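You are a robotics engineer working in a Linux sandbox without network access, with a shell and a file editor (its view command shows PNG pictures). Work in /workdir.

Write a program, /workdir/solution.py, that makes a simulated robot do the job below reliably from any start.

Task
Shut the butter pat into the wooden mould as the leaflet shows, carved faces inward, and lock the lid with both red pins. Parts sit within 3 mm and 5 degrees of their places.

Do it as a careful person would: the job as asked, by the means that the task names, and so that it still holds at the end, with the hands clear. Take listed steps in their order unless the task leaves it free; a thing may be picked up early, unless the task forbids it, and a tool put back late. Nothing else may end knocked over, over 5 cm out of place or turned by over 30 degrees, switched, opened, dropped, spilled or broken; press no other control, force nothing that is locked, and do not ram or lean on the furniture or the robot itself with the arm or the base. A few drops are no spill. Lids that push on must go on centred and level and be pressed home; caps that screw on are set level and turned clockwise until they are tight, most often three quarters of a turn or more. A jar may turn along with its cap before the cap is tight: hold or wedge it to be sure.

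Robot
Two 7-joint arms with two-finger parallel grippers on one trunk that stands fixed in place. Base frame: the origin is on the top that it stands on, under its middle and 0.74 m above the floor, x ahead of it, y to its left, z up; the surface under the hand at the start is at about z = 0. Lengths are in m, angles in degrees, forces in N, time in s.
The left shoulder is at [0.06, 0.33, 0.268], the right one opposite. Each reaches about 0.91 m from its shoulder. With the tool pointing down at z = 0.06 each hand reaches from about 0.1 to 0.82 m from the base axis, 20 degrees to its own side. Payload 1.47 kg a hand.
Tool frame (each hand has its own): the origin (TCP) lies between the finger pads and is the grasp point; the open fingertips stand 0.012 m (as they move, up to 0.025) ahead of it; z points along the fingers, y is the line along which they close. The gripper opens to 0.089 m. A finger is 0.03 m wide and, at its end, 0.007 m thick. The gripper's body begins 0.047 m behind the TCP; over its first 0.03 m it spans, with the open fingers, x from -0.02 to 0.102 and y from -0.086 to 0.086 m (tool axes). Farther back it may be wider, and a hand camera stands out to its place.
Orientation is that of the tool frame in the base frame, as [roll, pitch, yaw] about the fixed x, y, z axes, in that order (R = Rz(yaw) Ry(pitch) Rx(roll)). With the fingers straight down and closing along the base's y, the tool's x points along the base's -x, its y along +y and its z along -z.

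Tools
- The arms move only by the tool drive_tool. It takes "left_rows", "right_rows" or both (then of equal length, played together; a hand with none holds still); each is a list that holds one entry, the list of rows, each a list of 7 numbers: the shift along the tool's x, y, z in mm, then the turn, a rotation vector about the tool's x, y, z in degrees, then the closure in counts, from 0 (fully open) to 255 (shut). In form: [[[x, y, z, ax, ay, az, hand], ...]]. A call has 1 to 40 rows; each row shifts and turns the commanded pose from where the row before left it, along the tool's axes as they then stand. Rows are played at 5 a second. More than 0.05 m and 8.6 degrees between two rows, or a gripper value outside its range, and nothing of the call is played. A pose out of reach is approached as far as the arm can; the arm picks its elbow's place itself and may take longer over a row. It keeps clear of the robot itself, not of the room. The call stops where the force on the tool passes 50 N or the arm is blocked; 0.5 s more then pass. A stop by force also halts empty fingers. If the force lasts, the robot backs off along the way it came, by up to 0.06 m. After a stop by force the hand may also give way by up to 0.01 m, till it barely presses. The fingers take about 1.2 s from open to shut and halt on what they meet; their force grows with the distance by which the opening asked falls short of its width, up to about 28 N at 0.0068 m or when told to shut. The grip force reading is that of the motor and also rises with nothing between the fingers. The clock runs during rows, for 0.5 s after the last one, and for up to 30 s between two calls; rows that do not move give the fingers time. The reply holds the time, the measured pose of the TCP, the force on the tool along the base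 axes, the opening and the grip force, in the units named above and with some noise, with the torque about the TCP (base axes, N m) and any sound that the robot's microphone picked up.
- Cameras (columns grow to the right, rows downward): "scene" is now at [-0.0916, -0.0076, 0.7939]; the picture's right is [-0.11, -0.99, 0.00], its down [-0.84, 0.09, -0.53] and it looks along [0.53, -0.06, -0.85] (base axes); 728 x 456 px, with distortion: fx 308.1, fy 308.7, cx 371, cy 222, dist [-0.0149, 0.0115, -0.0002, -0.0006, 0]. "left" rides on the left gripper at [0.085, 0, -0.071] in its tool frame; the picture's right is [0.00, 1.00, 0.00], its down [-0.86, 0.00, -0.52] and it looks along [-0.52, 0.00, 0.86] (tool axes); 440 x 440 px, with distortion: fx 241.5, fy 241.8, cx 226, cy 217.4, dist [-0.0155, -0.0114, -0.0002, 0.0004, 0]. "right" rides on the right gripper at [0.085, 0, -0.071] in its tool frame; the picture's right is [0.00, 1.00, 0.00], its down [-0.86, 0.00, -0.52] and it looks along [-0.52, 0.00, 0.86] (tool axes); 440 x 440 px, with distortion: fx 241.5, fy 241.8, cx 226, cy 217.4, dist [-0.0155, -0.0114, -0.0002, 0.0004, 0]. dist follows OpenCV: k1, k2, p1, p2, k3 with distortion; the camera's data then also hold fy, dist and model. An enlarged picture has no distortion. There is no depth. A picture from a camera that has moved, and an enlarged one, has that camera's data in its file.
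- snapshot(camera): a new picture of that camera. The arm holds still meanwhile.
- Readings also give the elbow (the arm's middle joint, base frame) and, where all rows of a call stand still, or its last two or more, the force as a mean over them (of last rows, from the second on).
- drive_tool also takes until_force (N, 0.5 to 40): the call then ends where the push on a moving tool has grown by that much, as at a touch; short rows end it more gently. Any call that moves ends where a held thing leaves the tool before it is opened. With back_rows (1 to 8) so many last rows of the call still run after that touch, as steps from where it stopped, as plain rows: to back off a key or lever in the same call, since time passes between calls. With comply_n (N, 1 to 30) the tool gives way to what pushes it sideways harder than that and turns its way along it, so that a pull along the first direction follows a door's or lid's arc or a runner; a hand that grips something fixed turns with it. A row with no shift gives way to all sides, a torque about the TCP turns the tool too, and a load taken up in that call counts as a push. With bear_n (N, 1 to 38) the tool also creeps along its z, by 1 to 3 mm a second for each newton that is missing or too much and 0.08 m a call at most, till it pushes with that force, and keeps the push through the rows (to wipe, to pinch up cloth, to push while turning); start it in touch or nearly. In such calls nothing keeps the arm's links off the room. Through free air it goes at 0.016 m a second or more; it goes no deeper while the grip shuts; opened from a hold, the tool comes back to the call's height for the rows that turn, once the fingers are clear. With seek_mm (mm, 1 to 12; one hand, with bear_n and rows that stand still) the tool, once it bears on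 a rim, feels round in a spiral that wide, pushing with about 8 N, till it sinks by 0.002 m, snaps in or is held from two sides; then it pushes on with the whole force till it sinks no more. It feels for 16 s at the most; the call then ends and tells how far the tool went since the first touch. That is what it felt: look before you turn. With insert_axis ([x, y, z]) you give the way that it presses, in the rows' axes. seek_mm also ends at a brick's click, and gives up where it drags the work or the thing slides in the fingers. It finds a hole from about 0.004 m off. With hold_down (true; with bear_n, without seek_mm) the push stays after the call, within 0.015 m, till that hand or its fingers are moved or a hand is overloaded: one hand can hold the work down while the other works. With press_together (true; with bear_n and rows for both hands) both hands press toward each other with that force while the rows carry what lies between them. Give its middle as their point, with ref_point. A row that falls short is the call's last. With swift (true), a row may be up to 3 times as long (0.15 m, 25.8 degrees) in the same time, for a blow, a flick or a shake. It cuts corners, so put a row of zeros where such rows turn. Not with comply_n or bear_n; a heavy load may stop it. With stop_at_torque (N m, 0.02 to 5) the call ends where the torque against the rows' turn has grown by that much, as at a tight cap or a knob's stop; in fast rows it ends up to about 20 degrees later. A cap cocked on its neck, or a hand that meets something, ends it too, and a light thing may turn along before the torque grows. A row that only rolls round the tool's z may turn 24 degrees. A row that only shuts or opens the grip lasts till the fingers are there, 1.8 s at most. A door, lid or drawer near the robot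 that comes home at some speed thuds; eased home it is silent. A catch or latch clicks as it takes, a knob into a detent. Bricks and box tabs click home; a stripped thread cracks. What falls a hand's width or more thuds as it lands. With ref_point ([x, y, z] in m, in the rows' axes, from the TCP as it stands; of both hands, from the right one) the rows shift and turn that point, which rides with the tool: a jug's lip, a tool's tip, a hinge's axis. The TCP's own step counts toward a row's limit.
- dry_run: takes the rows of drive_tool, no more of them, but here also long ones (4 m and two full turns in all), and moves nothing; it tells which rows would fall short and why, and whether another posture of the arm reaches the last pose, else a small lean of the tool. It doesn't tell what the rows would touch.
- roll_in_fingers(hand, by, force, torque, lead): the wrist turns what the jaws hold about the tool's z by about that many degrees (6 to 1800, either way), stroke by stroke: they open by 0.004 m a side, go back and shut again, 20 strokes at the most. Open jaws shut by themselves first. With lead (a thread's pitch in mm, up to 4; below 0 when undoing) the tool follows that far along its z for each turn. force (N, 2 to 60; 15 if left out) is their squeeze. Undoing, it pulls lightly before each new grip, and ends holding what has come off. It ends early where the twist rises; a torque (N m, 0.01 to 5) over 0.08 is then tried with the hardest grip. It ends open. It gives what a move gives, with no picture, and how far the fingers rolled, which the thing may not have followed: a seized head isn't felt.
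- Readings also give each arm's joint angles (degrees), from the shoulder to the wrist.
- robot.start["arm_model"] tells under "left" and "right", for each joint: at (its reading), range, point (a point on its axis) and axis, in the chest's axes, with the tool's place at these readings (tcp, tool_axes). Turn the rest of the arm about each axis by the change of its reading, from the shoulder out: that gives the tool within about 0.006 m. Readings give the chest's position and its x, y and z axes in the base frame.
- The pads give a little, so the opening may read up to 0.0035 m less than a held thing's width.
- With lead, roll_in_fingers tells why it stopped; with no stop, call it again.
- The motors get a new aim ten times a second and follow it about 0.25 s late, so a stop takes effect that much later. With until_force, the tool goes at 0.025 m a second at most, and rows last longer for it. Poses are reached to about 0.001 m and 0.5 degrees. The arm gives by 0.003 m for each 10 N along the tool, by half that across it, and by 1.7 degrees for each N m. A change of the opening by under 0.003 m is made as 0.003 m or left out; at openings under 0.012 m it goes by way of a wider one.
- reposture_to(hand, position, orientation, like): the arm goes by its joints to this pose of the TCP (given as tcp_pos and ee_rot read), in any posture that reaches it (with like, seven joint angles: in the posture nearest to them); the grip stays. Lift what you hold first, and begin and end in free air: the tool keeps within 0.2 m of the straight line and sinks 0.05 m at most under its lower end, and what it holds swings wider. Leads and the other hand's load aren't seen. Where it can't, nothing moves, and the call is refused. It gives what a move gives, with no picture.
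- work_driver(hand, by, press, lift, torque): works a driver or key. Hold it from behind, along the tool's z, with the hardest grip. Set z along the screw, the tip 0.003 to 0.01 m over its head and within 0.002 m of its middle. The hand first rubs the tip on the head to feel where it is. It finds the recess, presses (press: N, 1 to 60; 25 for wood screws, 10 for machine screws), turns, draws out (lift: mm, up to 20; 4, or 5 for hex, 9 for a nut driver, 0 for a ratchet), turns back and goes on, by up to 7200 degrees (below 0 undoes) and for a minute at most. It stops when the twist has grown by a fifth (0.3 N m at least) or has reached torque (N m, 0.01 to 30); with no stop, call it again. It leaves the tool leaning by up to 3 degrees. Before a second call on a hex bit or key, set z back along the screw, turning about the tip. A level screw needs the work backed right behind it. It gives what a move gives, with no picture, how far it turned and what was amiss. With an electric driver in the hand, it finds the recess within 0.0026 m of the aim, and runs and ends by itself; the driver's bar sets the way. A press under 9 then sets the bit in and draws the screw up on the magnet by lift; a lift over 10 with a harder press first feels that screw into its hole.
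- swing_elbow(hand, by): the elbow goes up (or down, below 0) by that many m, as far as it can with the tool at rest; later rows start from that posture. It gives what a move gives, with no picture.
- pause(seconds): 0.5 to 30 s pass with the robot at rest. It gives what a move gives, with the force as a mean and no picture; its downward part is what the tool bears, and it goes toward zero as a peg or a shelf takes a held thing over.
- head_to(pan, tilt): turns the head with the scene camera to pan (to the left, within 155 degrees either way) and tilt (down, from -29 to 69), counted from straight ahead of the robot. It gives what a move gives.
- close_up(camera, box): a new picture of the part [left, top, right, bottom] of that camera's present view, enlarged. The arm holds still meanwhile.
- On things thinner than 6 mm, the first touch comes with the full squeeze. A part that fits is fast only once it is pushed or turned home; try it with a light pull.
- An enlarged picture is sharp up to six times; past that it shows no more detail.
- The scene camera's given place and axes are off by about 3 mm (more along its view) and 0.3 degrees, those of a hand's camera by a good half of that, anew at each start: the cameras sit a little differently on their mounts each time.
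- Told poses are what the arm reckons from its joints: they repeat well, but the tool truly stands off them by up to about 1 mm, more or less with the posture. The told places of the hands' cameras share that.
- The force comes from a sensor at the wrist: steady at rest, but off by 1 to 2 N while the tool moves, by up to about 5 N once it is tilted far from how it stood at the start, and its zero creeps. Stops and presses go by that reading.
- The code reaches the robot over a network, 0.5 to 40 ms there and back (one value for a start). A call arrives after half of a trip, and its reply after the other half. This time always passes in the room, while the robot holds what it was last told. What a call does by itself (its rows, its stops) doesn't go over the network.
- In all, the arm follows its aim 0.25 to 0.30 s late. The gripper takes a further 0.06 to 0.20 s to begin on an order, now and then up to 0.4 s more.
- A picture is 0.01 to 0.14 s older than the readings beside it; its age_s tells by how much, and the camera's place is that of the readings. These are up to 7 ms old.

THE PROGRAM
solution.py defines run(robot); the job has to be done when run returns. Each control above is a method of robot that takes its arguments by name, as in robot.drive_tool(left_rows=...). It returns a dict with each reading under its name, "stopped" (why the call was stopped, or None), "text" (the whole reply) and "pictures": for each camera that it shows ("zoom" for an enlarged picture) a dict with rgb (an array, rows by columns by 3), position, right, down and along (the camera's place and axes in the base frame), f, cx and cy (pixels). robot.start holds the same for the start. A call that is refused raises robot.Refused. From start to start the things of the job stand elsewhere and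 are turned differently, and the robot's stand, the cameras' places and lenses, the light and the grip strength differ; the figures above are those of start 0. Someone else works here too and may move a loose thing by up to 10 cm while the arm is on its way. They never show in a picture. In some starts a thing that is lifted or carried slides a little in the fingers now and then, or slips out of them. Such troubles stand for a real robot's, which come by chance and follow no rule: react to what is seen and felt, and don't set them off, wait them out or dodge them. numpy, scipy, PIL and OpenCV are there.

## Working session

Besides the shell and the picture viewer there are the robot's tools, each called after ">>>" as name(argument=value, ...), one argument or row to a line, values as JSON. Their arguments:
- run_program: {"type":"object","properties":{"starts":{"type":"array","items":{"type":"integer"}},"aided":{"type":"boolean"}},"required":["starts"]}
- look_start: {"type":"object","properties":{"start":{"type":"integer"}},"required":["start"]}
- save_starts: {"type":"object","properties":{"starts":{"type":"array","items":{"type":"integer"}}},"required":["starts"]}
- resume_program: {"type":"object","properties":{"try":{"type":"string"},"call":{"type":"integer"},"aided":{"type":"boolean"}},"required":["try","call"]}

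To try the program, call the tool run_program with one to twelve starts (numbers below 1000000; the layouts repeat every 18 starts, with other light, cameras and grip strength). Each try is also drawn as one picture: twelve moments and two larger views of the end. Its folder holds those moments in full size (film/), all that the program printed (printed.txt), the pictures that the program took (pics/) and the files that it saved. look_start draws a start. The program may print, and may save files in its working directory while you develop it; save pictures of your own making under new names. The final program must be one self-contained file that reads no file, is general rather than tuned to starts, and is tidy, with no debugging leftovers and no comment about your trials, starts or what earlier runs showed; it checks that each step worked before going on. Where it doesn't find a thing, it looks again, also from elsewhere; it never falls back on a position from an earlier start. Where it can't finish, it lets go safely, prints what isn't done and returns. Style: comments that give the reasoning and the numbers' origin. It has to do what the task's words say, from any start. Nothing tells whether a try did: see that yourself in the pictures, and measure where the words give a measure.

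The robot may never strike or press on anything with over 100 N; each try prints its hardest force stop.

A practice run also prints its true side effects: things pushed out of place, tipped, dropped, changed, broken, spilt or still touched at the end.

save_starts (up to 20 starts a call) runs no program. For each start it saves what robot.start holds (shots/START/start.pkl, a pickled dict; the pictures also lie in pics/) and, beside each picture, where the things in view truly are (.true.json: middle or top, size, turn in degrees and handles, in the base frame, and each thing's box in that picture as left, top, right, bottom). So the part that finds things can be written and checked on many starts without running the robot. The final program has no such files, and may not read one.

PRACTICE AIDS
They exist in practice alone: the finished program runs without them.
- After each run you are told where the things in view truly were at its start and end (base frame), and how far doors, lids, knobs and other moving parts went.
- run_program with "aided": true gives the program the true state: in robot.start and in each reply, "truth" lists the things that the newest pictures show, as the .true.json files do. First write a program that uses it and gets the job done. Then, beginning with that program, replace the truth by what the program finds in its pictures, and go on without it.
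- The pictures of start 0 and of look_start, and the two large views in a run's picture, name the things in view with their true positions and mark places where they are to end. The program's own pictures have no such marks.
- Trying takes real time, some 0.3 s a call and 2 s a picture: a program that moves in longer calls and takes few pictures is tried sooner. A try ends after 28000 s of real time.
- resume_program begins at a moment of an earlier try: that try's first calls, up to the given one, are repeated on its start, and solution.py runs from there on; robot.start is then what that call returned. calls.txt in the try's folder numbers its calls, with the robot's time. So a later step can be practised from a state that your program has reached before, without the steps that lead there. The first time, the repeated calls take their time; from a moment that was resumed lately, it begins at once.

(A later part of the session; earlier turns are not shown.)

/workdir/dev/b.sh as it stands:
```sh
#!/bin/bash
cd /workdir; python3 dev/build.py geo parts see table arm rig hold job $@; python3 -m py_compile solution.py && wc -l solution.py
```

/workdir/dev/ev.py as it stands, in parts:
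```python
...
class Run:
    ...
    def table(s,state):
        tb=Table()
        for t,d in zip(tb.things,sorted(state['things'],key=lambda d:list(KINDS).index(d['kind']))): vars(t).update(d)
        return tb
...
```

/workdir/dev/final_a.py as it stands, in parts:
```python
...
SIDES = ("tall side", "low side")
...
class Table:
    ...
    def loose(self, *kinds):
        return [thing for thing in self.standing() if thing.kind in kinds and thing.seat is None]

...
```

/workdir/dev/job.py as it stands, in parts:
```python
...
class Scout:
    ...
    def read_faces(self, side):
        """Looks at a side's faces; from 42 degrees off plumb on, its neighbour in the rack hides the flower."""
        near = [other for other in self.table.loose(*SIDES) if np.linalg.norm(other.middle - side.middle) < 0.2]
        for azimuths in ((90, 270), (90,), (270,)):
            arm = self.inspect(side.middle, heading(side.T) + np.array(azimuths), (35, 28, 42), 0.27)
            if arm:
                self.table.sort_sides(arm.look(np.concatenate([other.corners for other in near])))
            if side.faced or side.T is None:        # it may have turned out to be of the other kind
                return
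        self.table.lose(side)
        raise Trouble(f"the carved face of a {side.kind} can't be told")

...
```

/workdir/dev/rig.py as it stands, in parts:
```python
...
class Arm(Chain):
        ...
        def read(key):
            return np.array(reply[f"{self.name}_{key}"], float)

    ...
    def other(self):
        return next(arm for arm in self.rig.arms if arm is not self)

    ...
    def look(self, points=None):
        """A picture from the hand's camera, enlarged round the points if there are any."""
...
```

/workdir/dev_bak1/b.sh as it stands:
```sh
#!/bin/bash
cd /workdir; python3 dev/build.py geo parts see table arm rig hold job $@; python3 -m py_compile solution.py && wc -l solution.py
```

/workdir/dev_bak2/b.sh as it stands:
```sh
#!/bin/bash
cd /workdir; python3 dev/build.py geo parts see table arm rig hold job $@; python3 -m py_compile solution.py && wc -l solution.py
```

>>> run_program(
  starts=[110,111,112,113,114,115,116,117,118,119,120,121],
)

```text
start 110: the program ran to its end; ended at 594 s after 479 calls; force stops 0; side effects: none; picture: runs/024_start110/film.png
truly, at the start (base frame, m): butter mould base middle [0.245, 0.144, 0.058], turned 6.0 degrees; tall carved side middle [0.411, 0.366, 0.044], turned -102.0 degrees; low carved side middle [0.353, 0.378, 0.04], turned -102.0 degrees; tall carved side middle [0.294, 0.391, 0.044], turned -102.0 degrees; low carved side middle [0.235, 0.403, 0.04], turned -102.0 degrees; butter pat middle [0.188, -0.134, 0.033], turned -70.0 degrees; mould lid middle [0.358, -0.283, 0.035], turned -107.0 degrees; locking pin middle [0.229, -0.192, 0.027], turned -90.0 degrees; locking pin middle [0.229, -0.257, 0.027], turned -90.0 degrees; slotted rack middle [0.323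, 0.385, 0.011], turned -102.0 degrees; butter mould leaflet middle [0.572, -0.184, 0.133], turned -91.0 degrees; butter board middle [0.294, -0.171, 0.013], turned -90.0 degrees
truly, at the end (base frame, m): butter mould base middle [0.243, 0.146, 0.058], turned 6.0 degrees; tall carved side middle [0.248, 0.106, 0.044], turned -174.0 degrees; low carved side middle [0.283, 0.15, 0.048], turned -84.0 degrees; tall carved side middle [0.239, 0.186, 0.044], turned 6.0 degrees; low carved side middle [0.203, 0.142, 0.048], turned 96.0 degrees; mould lid middle [0.244, 0.145, 0.093], turned -174.0 degrees; locking pin middle [0.321, 0.154, 0.095], turned 5.0 degrees; locking pin middle [0.165, 0.138, 0.095], turned -173.0 degrees
Done: the mould is shut and locked.

start 111: the program ran to its end; ended at 578 s after 509 calls; force stops 0; side effects: none; picture: runs/024_start111/film.png
truly, at the start (base frame, m): butter mould base middle [0.284, 0.156, 0.058], turned -174.0 degrees; tall carved side middle [0.41, 0.401, 0.044], turned -106.0 degrees; low carved side middle [0.352, 0.418, 0.04], turned -106.0 degrees; tall carved side middle [0.294, 0.435, 0.044], turned -106.0 degrees; butter pat middle [0.184, -0.123, 0.03], turned 154.0 degrees; mould lid middle [0.388, -0.282, 0.035], turned 67.0 degrees; locking pin middle [0.238, -0.235, 0.027], turned -105.0 degrees; locking pin middle [0.222, -0.298, 0.027], turned -105.0 degrees; slotted rack middle [0.323, 0.427, 0.011], turned -106.0 degrees; butter mould leaflet middle [0.613, -0.278, 0.133], turned -85.0 degrees; butter board middle [0.306, -0.232, 0.013], turned -105.0 degrees
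truly, at the end (base frame, m): butter mould base middle [0.284, 0.156, 0.058], turned -174.0 degrees; tall carved side middle [0.289, 0.116, 0.044], turned -174.0 degrees; low carved side middle [0.245, 0.153, 0.048], turned 96.0 degrees; tall carved side middle [0.28, 0.196, 0.044], turned 6.0 degrees; low carved side middle [0.324, 0.161, 0.048], turned -84.0 degrees; mould lid middle [0.285, 0.156, 0.093], turned 6.0 degrees; locking pin middle [0.362, 0.165, 0.095], turned 5.0 degrees; locking pin middle [0.207, 0.148, 0.095], turned 6.0 degrees
Done: the mould is shut and locked.

start 112: the program crashed; ended at 40 s after 21 calls; force stops 0; side effects: none; picture: runs/024_start112/film.png
truly, at the start (base frame, m): butter mould base middle [0.476, -0.148, 0.058], turned 129.0 degrees; tall carved side middle [0.173, 0.06, 0.044], turned -5.0 degrees; low carved side middle [0.168, 0.0, 0.04], turned -5.0 degrees; tall carved side middle [0.162, -0.06, 0.044], turned -5.0 degrees; low carved side middle [0.157, -0.12, 0.04], turned -5.0 degrees; butter pat middle [0.739, -0.207, 0.023], turned -39.0 degrees; mould lid middle [0.719, 0.071, 0.035], turned 172.0 degrees; locking pin middle [0.76, -0.09, 0.027], turned 0.0 degrees; locking pin middle [0.825, -0.09, 0.027], turned 0.0 degrees; slotted rack middle [0.165, -0.03, 0.011], turned -5.0 degrees
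truly, at the end (base frame, m): butter mould base middle [0.476, -0.148, 0.058], turned 129.0 degrees; tall carved side middle [0.173, 0.06, 0.044], turned -5.0 degrees; low carved side middle [0.168, 0.0, 0.04], turned -5.0 degrees; tall carved side middle [0.162, -0.06, 0.044], turned -5.0 degrees; low carved side middle [0.157, -0.12, 0.04], turned -5.0 degrees; mould lid middle [0.719, 0.071, 0.035], turned 172.0 degrees; locking pin middle [0.76, -0.09, 0.027], turned 0.0 degrees; locking pin middle [0.825, -0.09, 0.027], turned 0.0 degrees; slotted rack middle [0.165, -0.03, 0.011], turned -5.0 degrees; thermos pump button middle [0.48, 0.71, 0.304], slid to -0.0 (shut 0.0, open 0.026); pump thermos lid middle [0.48, 0.709, 0.275], turned to 0.0 degrees (shut 0.0, open 100.0); pump thermos middle [0.48, 0.709, 0.135], turned 0.0 degrees; dinner plate middle [0.22, 0.63, 0.021], turned -90.0 degrees
truly, parts that move: thermos pump button slides from 0 (shut) to 26 (open) mm: -0 at the start, -0 to -0 on the way, -0 at the end; pump thermos lid turns from 0 (shut) to 100 (open) degrees: 0 at the start, 0 to 0 on the way, 0 at the end
Traceback (most recent call last):
  File "solution.py", line 2339, in run
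    fitting.run()
    ~~~~~~~~~~~^^
  File "solution.py", line 1902, in run
    if not self.lodged():
           ~~~~~~~~~~~^^
  File "solution.py", line 1919, in lodged
    for self.thing, self.seat in itertools.product(self.scout.find(self.kind), self.planner.free_seats(self.kind)):
                                                   ~~~~~~~~~~~~~~~^^^^^^^^^^^
  File "solution.py", line 1844, in find
    self.read_faces(unread[0])
    ~~~~~~~~~~~~~~~^^^^^^^^^^^
  File "solution.py", line 1832, in read_faces
    self.table.sort_sides(arm.look(np.concatenate([other.corners for other in near])))
                                                   ^^^^^^^^^^^^^
  File "solution.py", line 181, in corners
    return apply(self.T, self.shape.corners)
  File "solution.py", line 54, in apply
    return points @ T[:3, :3].T + T[:3, 3]
                    ~^^^^^^^^
TypeError: 'NoneType' object is not subscriptable

start 113: the program ran to its end; ended at 714 s after 544 calls; force stops 0; side effects: none; picture: runs/024_start113/film.png
truly, at the start (base frame, m): butter mould base middle [0.196, 0.143, 0.058], turned -67.0 degrees; tall carved side middle [0.414, 0.417, 0.044], turned -77.0 degrees; low carved side middle [0.356, 0.403, 0.04], turned -77.0 degrees; tall carved side middle [0.297, 0.39, 0.044], turned -77.0 degrees; low carved side middle [0.239, 0.376, 0.04], turned -77.0 degrees; butter pat middle [0.195, -0.111, 0.033], turned -100.0 degrees; mould lid middle [0.361, -0.294, 0.035], turned -88.0 degrees; locking pin middle [0.236, -0.209, 0.027], turned -85.0 degrees; locking pin middle [0.242, -0.273, 0.027], turned -85.0 degrees; butter mould leaflet middle [0.607, -0.15, 0.133], turned -87.0 degrees; slotted rack middle [0.326, 0.396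, 0.011], turned -77.0 degrees; butter board middle [0.299, -0.183, 0.013], turned -85.0 degrees
truly, at the end (base frame, m): butter mould base middle [0.195, 0.142, 0.058], turned -67.0 degrees; tall carved side middle [0.232, 0.158, 0.044], turned -67.0 degrees; low carved side middle [0.211, 0.105, 0.048], turned -157.0 degrees; tall carved side middle [0.158, 0.126, 0.044], turned 113.0 degrees; low carved side middle [0.179, 0.179, 0.048], turned 23.0 degrees; mould lid middle [0.195, 0.142, 0.093], turned -67.0 degrees; locking pin middle [0.227, 0.07, 0.095], turned -67.0 degrees; locking pin middle [0.164, 0.215, 0.095], turned -67.0 degrees
truly, parts that move: pump thermos lid turns from 0 (shut) to 100 (open) degrees: 0 at the start, 0 to 0 on the way, 0 at the end
Taking stock again, as the left hand was stopped: stopped in row 6 (left hand): the held thing left the tool; the commanded pose is now the measured one.
Done: the mould is shut and locked.

start 114: the program ran to its end; ended at 665 s after 564 calls; force stops 0; side effects: none; picture: runs/024_start114/film.png
truly, at the start (base frame, m): butter mould base middle [0.471, -0.037, 0.058], turned 106.0 degrees; tall carved side middle [0.159, 0.063, 0.044], turned 7.0 degrees; low carved side middle [0.166, 0.004, 0.04], turned 7.0 degrees; tall carved side middle [0.173, -0.056, 0.044], turned 7.0 degrees; low carved side middle [0.18, -0.116, 0.04], turned 7.0 degrees; butter pat middle [0.741, -0.207, 0.029], turned 19.0 degrees; mould lid middle [0.701, 0.043, 0.035], turned -170.0 degrees; locking pin middle [0.783, -0.115, 0.027], turned 5.0 degrees; locking pin middle [0.848, -0.11, 0.027], turned 5.0 degrees; butter mould leaflet middle [0.787, 0.234, 0.133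], turned 4.0 degrees; slotted rack middle [0.17, -0.026, 0.011], turned 7.0 degrees; butter board middle [0.758, -0.052, 0.013], turned 5.0 degrees
truly, at the end (base frame, m): butter mould base middle [0.471, -0.037, 0.058], turned 106.0 degrees; tall carved side middle [0.509, -0.027, 0.044], turned -75.0 degrees; low carved side middle [0.46, 0.001, 0.048], turned 15.0 degrees; tall carved side middle [0.432, -0.048, 0.044], turned 105.0 degrees; low carved side middle [0.481, -0.075, 0.048], turned -165.0 degrees; butter pat middle [0.47, -0.037, 0.041], turned 19.0 degrees; mould lid middle [0.47, -0.037, 0.093], turned 106.0 degrees; locking pin middle [0.451, 0.038, 0.095], turned -74.0 degrees; locking pin middle [0.493, -0.113, 0.095], turned -75.0 degrees; thermos pump button middle [0.48, 0.71, 0.304], slid to -0.0 (shut 0.0, open 0.026); pump thermos lid middle [0.48, 0.709, 0.275], turned to 0.0 degrees (shut 0.0, open 100.0); pump thermos middle [0.48, 0.709, 0.135], turned 0.0 degrees; dinner plate middle [0.22, 0.63, 0.021], turned -90.0 degrees
truly, parts that move: thermos pump button slides from 0 (shut) to 26 (open) mm: -0 at the start, -0 to -0 on the way, -0 at the end; pump thermos lid turns from 0 (shut) to 100 (open) degrees: 0 at the start, 0 to 0 on the way, 0 at the end
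Taking stock again, as the pin sits 3 mm and 1 degrees off its place.
Done: the mould is shut and locked.

start 115: the program ran to its end; ended at 705 s after 563 calls; force stops 0; side effects: none; picture: runs/024_start115/film.png
truly, at the start (base frame, m): butter mould base middle [0.332, 0.118, 0.058], turned -17.0 degrees; tall carved side middle [0.415, 0.37, 0.044], turned -90.0 degrees; low carved side middle [0.355, 0.37, 0.04], turned -90.0 degrees; tall carved side middle [0.295, 0.37, 0.044], turned -90.0 degrees; low carved side middle [0.235, 0.37, 0.04], turned -90.0 degrees; butter pat middle [0.181, -0.151, 0.03], turned -125.0 degrees; mould lid middle [0.359, -0.257, 0.035], turned 87.0 degrees; locking pin middle [0.26, -0.21, 0.027], turned -90.0 degrees; locking pin middle [0.26, -0.275, 0.027], turned -90.0 degrees; butter mould leaflet middle [0.63, -0.26, 0.133], turned -90.0 degrees; butter board middle [0.325, -0.19, 0.013], turned -90.0 degrees; slotted rack middle [0.325, 0.37, 0.011], turned -90.0 degrees
truly, at the end (base frame, m): butter mould base middle [0.332, 0.117, 0.058], turned -17.0 degrees; tall carved side middle [0.321, 0.078, 0.044], turned 163.0 degrees; low carved side middle [0.371, 0.105, 0.048], turned -107.0 degrees; tall carved side middle [0.344, 0.155, 0.044], turned -17.0 degrees; low carved side middle [0.293, 0.129, 0.048], turned 73.0 degrees; mould lid middle [0.332, 0.117, 0.093], turned 162.0 degrees; locking pin middle [0.407, 0.095, 0.095], turned -17.0 degrees; locking pin middle [0.257, 0.139, 0.095], turned -17.0 degrees
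Taking stock again, as the left hand was stopped: stopped in row 11 (left hand): the held thing left the tool; the commanded pose is now the measured one.
Taking stock again, as the pin has to be laid down in a better way.
Done: the mould is shut and locked.

start 116: the program ran to its end; ended at 566 s after 493 calls; force stops 0; side effects: none; picture: runs/024_start116/film.png
truly, at the start (base frame, m): butter mould base middle [0.418, -0.075, 0.058], turned 106.0 degrees; tall carved side middle [0.168, 0.064, 0.044], turned 1.0 degrees; low carved side middle [0.169, 0.004, 0.04], turned 1.0 degrees; tall carved side middle [0.17, -0.056, 0.044], turned 1.0 degrees; low carved side middle [0.171, -0.116, 0.04], turned 1.0 degrees; butter pat middle [0.689, -0.285, 0.023], turned 91.0 degrees; mould lid middle [0.655, 0.011, 0.035], turned -112.0 degrees; locking pin middle [0.774, -0.093, 0.027], turned 1.0 degrees; locking pin middle [0.839, -0.092, 0.027], turned 1.0 degrees; slotted rack middle [0.17, -0.026, 0.011], turned 1.0 degrees
truly, at the end (base frame, m): butter mould base middle [0.418, -0.075, 0.058], turned 106.0 degrees; tall carved side middle [0.379, -0.086, 0.044], turned 107.0 degrees; low carved side middle [0.406, -0.038, 0.048], turned 16.0 degrees; tall carved side middle [0.456, -0.065, 0.044], turned -74.0 degrees; low carved side middle [0.429, -0.113, 0.048], turned -164.0 degrees; mould lid middle [0.418, -0.076, 0.093], turned -74.0 degrees; locking pin middle [0.395, -0.001, 0.095], turned -74.0 degrees; locking pin middle [0.439, -0.15, 0.095], turned -74.0 degrees; thermos pump button middle [0.48, 0.71, 0.304], slid to -0.0 (shut 0.0, open 0.026); pump thermos lid middle [0.48, 0.709, 0.275], turned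 to 0.0 degrees (shut 0.0, open 100.0); pump thermos middle [0.48, 0.709, 0.135], turned 0.0 degrees; dinner plate middle [0.22, 0.63, 0.021], turned -90.0 degrees
truly, parts that move: pump thermos lid turns from 0 (shut) to 100 (open) degrees: 0 at the start, 0 to 0 on the way, 0 at the end; thermos pump button slides from 0 (shut) to 26 (open) mm: -0 at the start, -0 to -0 on the way, -0 at the end
Done: the mould is shut and locked.

start 117: the program ran to its end; ended at 586 s after 506 calls; force stops 0; side effects: none; picture: runs/024_start117/film.png
truly, at the start (base frame, m): butter mould base middle [0.243, 0.094, 0.058], turned -162.0 degrees; tall carved side middle [0.406, 0.337, 0.044], turned -109.0 degrees; low carved side middle [0.349, 0.356, 0.04], turned -109.0 degrees; tall carved side middle [0.292, 0.375, 0.044], turned -109.0 degrees; butter pat middle [0.118, -0.119, 0.023], turned -36.0 degrees; mould lid middle [0.39, -0.301, 0.035], turned -113.0 degrees; locking pin middle [0.26, -0.21, 0.027], turned -90.0 degrees; locking pin middle [0.26, -0.275, 0.027], turned -90.0 degrees; slotted rack middle [0.321, 0.366, 0.011], turned -109.0 degrees; butter board middle [0.325, -0.19, 0.013], turned -90.0 degrees; butter mould leaflet middle [0.603, -0.255, 0.133], turned -85.0 degrees
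truly, at the end (base frame, m): butter mould base middle [0.243, 0.094, 0.058], turned -162.0 degrees; tall carved side middle [0.255, 0.056, 0.044], turned -162.0 degrees; low carved side middle [0.205, 0.082, 0.048], turned 108.0 degrees; tall carved side middle [0.23, 0.132, 0.044], turned 18.0 degrees; low carved side middle [0.28, 0.106, 0.048], turned -72.0 degrees; mould lid middle [0.243, 0.094, 0.093], turned -162.0 degrees; locking pin middle [0.169, 0.07, 0.095], turned -162.0 degrees; locking pin middle [0.317, 0.117, 0.095], turned 18.0 degrees
truly, parts that move: pump thermos lid turns from 0 (shut) to 100 (open) degrees: 0 at the start, 0 to 0 on the way, 0 at the end
Done: the mould is shut and locked.

start 118: the program ran to its end; ended at 526 s after 474 calls; force stops 0; side effects: none; picture: runs/024_start118/film.png
truly, at the start (base frame, m): butter mould base middle [0.281, 0.127, 0.058], turned 0.0 degrees; tall carved side middle [0.408, 0.405, 0.044], turned -78.0 degrees; low carved side middle [0.349, 0.392, 0.04], turned -78.0 degrees; tall carved side middle [0.291, 0.379, 0.044], turned -78.0 degrees; low carved side middle [0.232, 0.366, 0.04], turned -78.0 degrees; butter pat middle [0.077, -0.119, 0.023], turned -140.0 degrees; mould lid middle [0.38, -0.261, 0.035], turned -83.0 degrees; locking pin middle [0.26, -0.21, 0.027], turned -90.0 degrees; locking pin middle [0.26, -0.275, 0.027], turned -90.0 degrees; slotted rack middle [0.32, 0.386, 0.011], turned -78.0 degrees; butter board middle [0.325, -0.19, 0.013], turned -90.0 degrees; butter mould leaflet middle [0.573, -0.252, 0.133], turned -91.0 degrees
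truly, at the end (base frame, m): butter mould base middle [0.28, 0.128, 0.058], turned 0.0 degrees; tall carved side middle [0.28, 0.088, 0.044], turned 180.0 degrees; low carved side middle [0.241, 0.128, 0.048], turned 90.0 degrees; tall carved side middle [0.28, 0.168, 0.044], turned 0.0 degrees; low carved side middle [0.32, 0.127, 0.048], turned -90.0 degrees; mould lid middle [0.28, 0.128, 0.093], turned 0.0 degrees; locking pin middle [0.358, 0.127, 0.095], turned 0.0 degrees; locking pin middle [0.202, 0.128, 0.095], turned 0.0 degrees
Done: the mould is shut and locked.

start 119: the program ran to its end; ended at 665 s after 566 calls; force stops 0; side effects: none; picture: runs/024_start119/film.png
truly, at the start (base frame, m): butter mould base middle [0.456, -0.097, 0.058], turned -101.0 degrees; tall carved side middle [0.212, 0.068, 0.044], turned -3.0 degrees; low carved side middle [0.209, 0.008, 0.04], turned -3.0 degrees; tall carved side middle [0.205, -0.052, 0.044], turned -3.0 degrees; low carved side middle [0.202, -0.111, 0.04], turned -3.0 degrees; butter pat middle [0.718, -0.207, 0.023], turned -177.0 degrees; mould lid middle [0.679, 0.079, 0.035], turned 175.0 degrees; locking pin middle [0.76, -0.09, 0.027], turned 0.0 degrees; locking pin middle [0.825, -0.09, 0.027], turned 0.0 degrees; slotted rack middle [0.207, -0.022, 0.011], turned -3.0 degrees
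truly, at the end (base frame, m): butter mould base middle [0.456, -0.097, 0.058], turned -101.0 degrees; tall carved side middle [0.417, -0.09, 0.044], turned 79.0 degrees; low carved side middle [0.464, -0.058, 0.048], turned -11.0 degrees; tall carved side middle [0.496, -0.106, 0.044], turned -101.0 degrees; low carved side middle [0.448, -0.137, 0.048], turned 168.0 degrees; butter pat middle [0.457, -0.098, 0.041], turned 166.0 degrees; mould lid middle [0.456, -0.096, 0.093], turned -101.0 degrees; locking pin middle [0.441, -0.174, 0.095], turned 80.0 degrees; locking pin middle [0.473, -0.021, 0.095], turned 79.0 degrees; thermos pump button middle [0.48, 0.71, 0.304], slid to -0.0 (shut 0.0, open 0.026); pump thermos lid middle [0.48, 0.709, 0.275], turned to 0.0 degrees (shut 0.0, open 100.0); pump thermos middle [0.48, 0.709, 0.135], turned 0.0 degrees; dinner plate middle [0.22, 0.63, 0.021], turned -90.0 degrees
truly, parts that move: pump thermos lid turns from 0 (shut) to 100 (open) degrees: 0 at the start, 0 to 0 on the way, 0 at the end; thermos pump button slides from 0 (shut) to 26 (open) mm: -0 at the start, -0 to -0 on the way, -0 at the end
Done: the mould is shut and locked.

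start 120: the program ran to its end; ended at 558 s after 472 calls; force stops 0; side effects: none; picture: runs/024_start120/film.png
truly, at the start (base frame, m): butter mould base middle [0.215, 0.111, 0.058], turned 11.0 degrees; tall carved side middle [0.358, 0.4, 0.044], turned -74.0 degrees; low carved side middle [0.3, 0.384, 0.04], turned -74.0 degrees; tall carved side middle [0.242, 0.367, 0.044], turned -74.0 degrees; low carved side middle [0.184, 0.351, 0.04], turned -74.0 degrees; butter pat middle [0.128, -0.166, 0.029], turned 149.0 degrees; mould lid middle [0.341, -0.338, 0.035], turned 88.0 degrees; locking pin middle [0.21, -0.26, 0.027], turned -90.0 degrees; locking pin middle [0.21, -0.325, 0.027], turned -90.0 degrees; slotted rack middle [0.271, 0.376, 0.011], turned -74.0 degrees; butter mould leaflet middle [0.567, -0.28, 0.133], turned -87.0 degrees; butter board middle [0.275, -0.24, 0.013], turned -90.0 degrees
truly, at the end (base frame, m): butter mould base middle [0.215, 0.111, 0.058], turned 11.0 degrees; tall carved side middle [0.223, 0.072, 0.044], turned -169.0 degrees; low carved side middle [0.255, 0.119, 0.048], turned -79.0 degrees; tall carved side middle [0.208, 0.15, 0.044], turned 11.0 degrees; low carved side middle [0.177, 0.103, 0.048], turned 101.0 degrees; mould lid middle [0.215, 0.111, 0.093], turned 11.0 degrees; locking pin middle [0.292, 0.126, 0.095], turned 11.0 degrees; locking pin middle [0.138, 0.096, 0.095], turned -169.0 degrees
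truly, parts that move: pump thermos lid turns from 0 (shut) to 100 (open) degrees: 0 at the start, 0 to 0 on the way, 0 at the end; thermos pump button slides from 0 (shut) to 26 (open) mm: -0 at the start, -0 to -0 on the way, -0 at the end
Done: the mould is shut and locked.

start 121: the program ran to its end; ended at 660 s after 557 calls; force stops 0; side effects: none; picture: runs/024_start121/film.png
truly, at the start (base frame, m): butter mould base middle [0.325, -0.252, 0.058], turned -35.0 degrees; tall carved side middle [0.414, 0.136, 0.044], turned -80.0 degrees; low carved side middle [0.355, 0.126, 0.04], turned -80.0 degrees; tall carved side middle [0.296, 0.116, 0.044], turned -80.0 degrees; low carved side middle [0.237, 0.105, 0.04], turned -80.0 degrees; butter pat middle [0.19, -0.504, 0.033], turned -153.0 degrees; mould lid middle [0.373, -0.526, 0.035], turned -80.0 degrees; locking pin middle [0.253, -0.567, 0.027], turned -80.0 degrees; locking pin middle [0.264, -0.631, 0.027], turned -80.0 degrees; slotted rack middle [0.326, 0.121, 0.011], turned -80.0 degrees; butter board middle [0.314, -0.536, 0.013], turned -80.0 degrees
truly, at the end (base frame, m): butter mould base middle [0.325, -0.252, 0.058], turned -35.0 degrees; tall carved side middle [0.347, -0.219, 0.044], turned -35.0 degrees; low carved side middle [0.291, -0.23, 0.048], turned 56.0 degrees; tall carved side middle [0.302, -0.286, 0.044], turned 145.0 degrees; low carved side middle [0.357, -0.276, 0.048], turned -125.0 degrees; butter pat middle [0.325, -0.252, 0.041], turned -18.0 degrees; mould lid middle [0.325, -0.252, 0.093], turned -34.0 degrees; locking pin middle [0.26, -0.21, 0.095], turned -34.0 degrees; locking pin middle [0.391, -0.296, 0.095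], turned -34.0 degrees
Taking stock again, as the pin sits 3 mm and 0 degrees off its place.
Done: the mould is shut and locked.
```

```bash
cd /workdir; python3 - <<'E'
def edit(p,*pairs):
    s=open(p).read()
    for a,b in pairs:
        assert s.count(a)==1,a
        s=s.replace(a,b)
    open(p,'w').write(s)
edit('dev/job.py',('''        near = [other for other in self.table.loose(*SIDES) if np.linalg.norm(other.middle - side.middle) < 0.2]
        for azimuths''','''        near = np.concatenate([other.corners for other in self.table.loose(*SIDES) if np.linalg.norm(other.middle - side.middle) < 0.2])
        for azimuths'''),
('arm.look(np.concatenate([other.corners for other in near]))','arm.look(near)'))
E
dev/b.sh dbg; ls runs/024_start112/pics; cat runs/024_start112/calls.txt
```

```text
2427 solution.py
000_left.json
000_left.png
000_right.json
000_right.png
000_scene.json
000_scene.png
002_zoom.json
002_zoom.png
005_zoom.json
005_zoom.png
016_scene.json
016_scene.png
017_zoom.json
017_zoom.png
018_zoom.json
018_zoom.png
019_zoom.json
019_zoom.png
020_zoom.json
020_zoom.png
024_zoom.json
024_zoom.png
1 1.4 s drive_tool
2 1.5 s close_up
3 3.1 s drive_tool
4 4.7 s drive_tool
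5 4.7 s close_up
6 6.6 s drive_tool
7 8.1 s reposture_to
8 10.0 s reposture_to
9 12.1 s reposture_to
10 15.4 s reposture_to
11 17.0 s reposture_to
12 18.1 s head_to
13 18.2 s snapshot
14 18.2 s close_up
15 18.3 s close_up
16 18.3 s close_up
17 18.4 s close_up
18 34.9 s reposture_to
19 37.1 s reposture_to
20 37.1 s close_up
21 40.2 s reposture_to
```

>>> run_program(
  starts=[112,114,121],
  aided=true,
)

```text
start 112: the program ran to its end; ended at 1390 s after 819 calls; force stops 0; side effects: none; picture: runs/025_start112/film.png
truly, at the start (base frame, m): butter mould base middle [0.476, -0.148, 0.058], turned 129.0 degrees; tall carved side middle [0.173, 0.06, 0.044], turned -5.0 degrees; low carved side middle [0.168, 0.0, 0.04], turned -5.0 degrees; tall carved side middle [0.162, -0.06, 0.044], turned -5.0 degrees; low carved side middle [0.157, -0.12, 0.04], turned -5.0 degrees; butter pat middle [0.739, -0.207, 0.023], turned -39.0 degrees; mould lid middle [0.719, 0.071, 0.035], turned 172.0 degrees; locking pin middle [0.76, -0.09, 0.027], turned 0.0 degrees; locking pin middle [0.825, -0.09, 0.027], turned 0.0 degrees; slotted rack middle [0.165, -0.03, 0.011], turned -5.0 degrees
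truly, at the end (base frame, m): butter mould base middle [0.476, -0.148, 0.058], turned 129.0 degrees; tall carved side middle [0.445, -0.173, 0.044], turned 129.0 degrees; low carved side middle [0.449, 0.069, 0.005], turned 88.0 degrees; tall carved side middle [0.508, -0.122, 0.044], turned -51.0 degrees; low carved side middle [0.451, -0.117, 0.048], turned 39.0 degrees; butter pat middle [0.739, -0.207, 0.023], turned -39.0 degrees; mould lid middle [0.719, 0.071, 0.035], turned 172.0 degrees; locking pin middle [0.76, -0.09, 0.027], turned 0.0 degrees; locking pin middle [0.825, -0.09, 0.027], turned 0.0 degrees; thermos pump button middle [0.48, 0.71, 0.304], slid to -0.0 (shut 0.0, open 0.026); pump thermos lid middle [0.48, 0.709, 0.275], turned to 0.0 degrees (shut 0.0, open 100.0); pump thermos middle [0.48, 0.709, 0.135], turned 0.0 degrees; dinner plate middle [0.22, 0.63, 0.021], turned -90.0 degrees
truly, parts that move: thermos pump button slides from 0 (shut) to 26 (open) mm: -0 at the start, -0 to -0 on the way, -0 at the end; pump thermos lid turns from 0 (shut) to 100 (open) degrees: 0 at the start, 0 to 0 on the way, 0 at the end
[142] Taking stock again, as the low side has slipped out.
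[188] Taking stock again, as the right hand was stopped: stopped in row 13 (right hand): the held thing left the tool; the commanded pose is now the measured one.
[289] Taking stock again, as the low side has to be laid down in a better way.
[338] Taking stock again, as the low side has to be laid down in a better way.
[410] Taking stock again, as the low side has slipped out.
[446] Taking stock again, as the carved face of a low side can't be told.
[471] Taking stock again, as the carved face of a low side can't be told.
[497] Taking stock again, as the carved face of a low side can't be told.
[522] Taking stock again, as the carved face of a low side can't be told.
[547] Taking stock again, as the carved face of a low side can't be told.
[572] Taking stock again, as the carved face of a low side can't be told.
[597] Taking stock again, as the carved face of a low side can't be told.
[622] Taking stock again, as the carved face of a low side can't be told.
[647] Taking stock again, as the carved face of a low side can't be told.
[672] Taking stock again, as the carved face of a low side can't be told.
[707] Taking stock again, as the carved face of a low side can't be told.
[732] Taking stock again, as the carved face of a low side can't be told.
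[757] Taking stock again, as the carved face of a low side can't be told.
[791] Taking stock again, as the carved face of a low side can't be told.
[816] Taking stock again, as the carved face of a low side can't be told.
[819] Not done: low side, butter, lid, pin, pin.

start 114: the program ran to its end; ended at 570 s after 491 calls; force stops 0; side effects: none; picture: runs/025_start114/film.png
truly, at the start (base frame, m): butter mould base middle [0.471, -0.037, 0.058], turned 106.0 degrees; tall carved side middle [0.159, 0.063, 0.044], turned 7.0 degrees; low carved side middle [0.166, 0.004, 0.04], turned 7.0 degrees; tall carved side middle [0.173, -0.056, 0.044], turned 7.0 degrees; low carved side middle [0.18, -0.116, 0.04], turned 7.0 degrees; butter pat middle [0.741, -0.207, 0.029], turned 19.0 degrees; mould lid middle [0.701, 0.043, 0.035], turned -170.0 degrees; locking pin middle [0.783, -0.115, 0.027], turned 5.0 degrees; locking pin middle [0.848, -0.11, 0.027], turned 5.0 degrees; butter mould leaflet middle [0.787, 0.234, 0.133], turned 4.0 degrees; slotted rack middle [0.17, -0.026, 0.011], turned 7.0 degrees; butter board middle [0.758, -0.052, 0.013], turned 5.0 degrees
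truly, at the end (base frame, m): butter mould base middle [0.471, -0.037, 0.058], turned 106.0 degrees; tall carved side middle [0.51, -0.027, 0.044], turned -74.0 degrees; low carved side middle [0.46, 0.002, 0.048], turned 16.0 degrees; tall carved side middle [0.432, -0.048, 0.044], turned 105.0 degrees; low carved side middle [0.482, -0.076, 0.048], turned -165.0 degrees; mould lid middle [0.471, -0.038, 0.093], turned 105.0 degrees; locking pin middle [0.45, 0.038, 0.095], turned -74.0 degrees; locking pin middle [0.493, -0.112, 0.095], turned -75.0 degrees; thermos pump button middle [0.48, 0.71, 0.304], slid to -0.0 (shut 0.0, open 0.026); pump thermos lid middle [0.48, 0.709, 0.275], turned to 0.0 degrees (shut 0.0, open 100.0); pump thermos middle [0.48, 0.709, 0.135], turned 0.0 degrees; dinner plate middle [0.22, 0.63, 0.021], turned -90.0 degrees
truly, parts that move: thermos pump button slides from 0 (shut) to 26 (open) mm: -0 at the start, -0 to -0 on the way, -0 at the end; pump thermos lid turns from 0 (shut) to 100 (open) degrees: 0 at the start, 0 to 0 on the way, 0 at the end
[491] Done: the mould is shut and locked.

start 121: the program ran to its end; ended at 599 s after 510 calls; force stops 0; side effects: none; picture: runs/025_start121/film.png
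truly, at the start (base frame, m): butter mould base middle [0.325, -0.252, 0.058], turned -35.0 degrees; tall carved side middle [0.414, 0.136, 0.044], turned -80.0 degrees; low carved side middle [0.355, 0.126, 0.04], turned -80.0 degrees; tall carved side middle [0.296, 0.116, 0.044], turned -80.0 degrees; low carved side middle [0.237, 0.105, 0.04], turned -80.0 degrees; butter pat middle [0.19, -0.504, 0.033], turned -153.0 degrees; mould lid middle [0.373, -0.526, 0.035], turned -80.0 degrees; locking pin middle [0.253, -0.567, 0.027], turned -80.0 degrees; locking pin middle [0.264, -0.631, 0.027], turned -80.0 degrees; slotted rack middle [0.326, 0.121, 0.011], turned -80.0 degrees; butter board middle [0.314, -0.536, 0.013], turned -80.0 degrees
truly, at the end (base frame, m): butter mould base middle [0.324, -0.252, 0.058], turned -34.0 degrees; tall carved side middle [0.347, -0.22, 0.044], turned -34.0 degrees; low carved side middle [0.291, -0.231, 0.048], turned 55.0 degrees; tall carved side middle [0.301, -0.286, 0.044], turned 146.0 degrees; low carved side middle [0.357, -0.276, 0.048], turned -124.0 degrees; butter pat middle [0.324, -0.253, 0.041], turned -19.0 degrees; mould lid middle [0.324, -0.252, 0.093], turned -35.0 degrees; locking pin middle [0.26, -0.208, 0.095], turned -35.0 degrees; locking pin middle [0.389, -0.296, 0.095], turned -34.0 degrees
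[510] Done: the mould is shut and locked.
```

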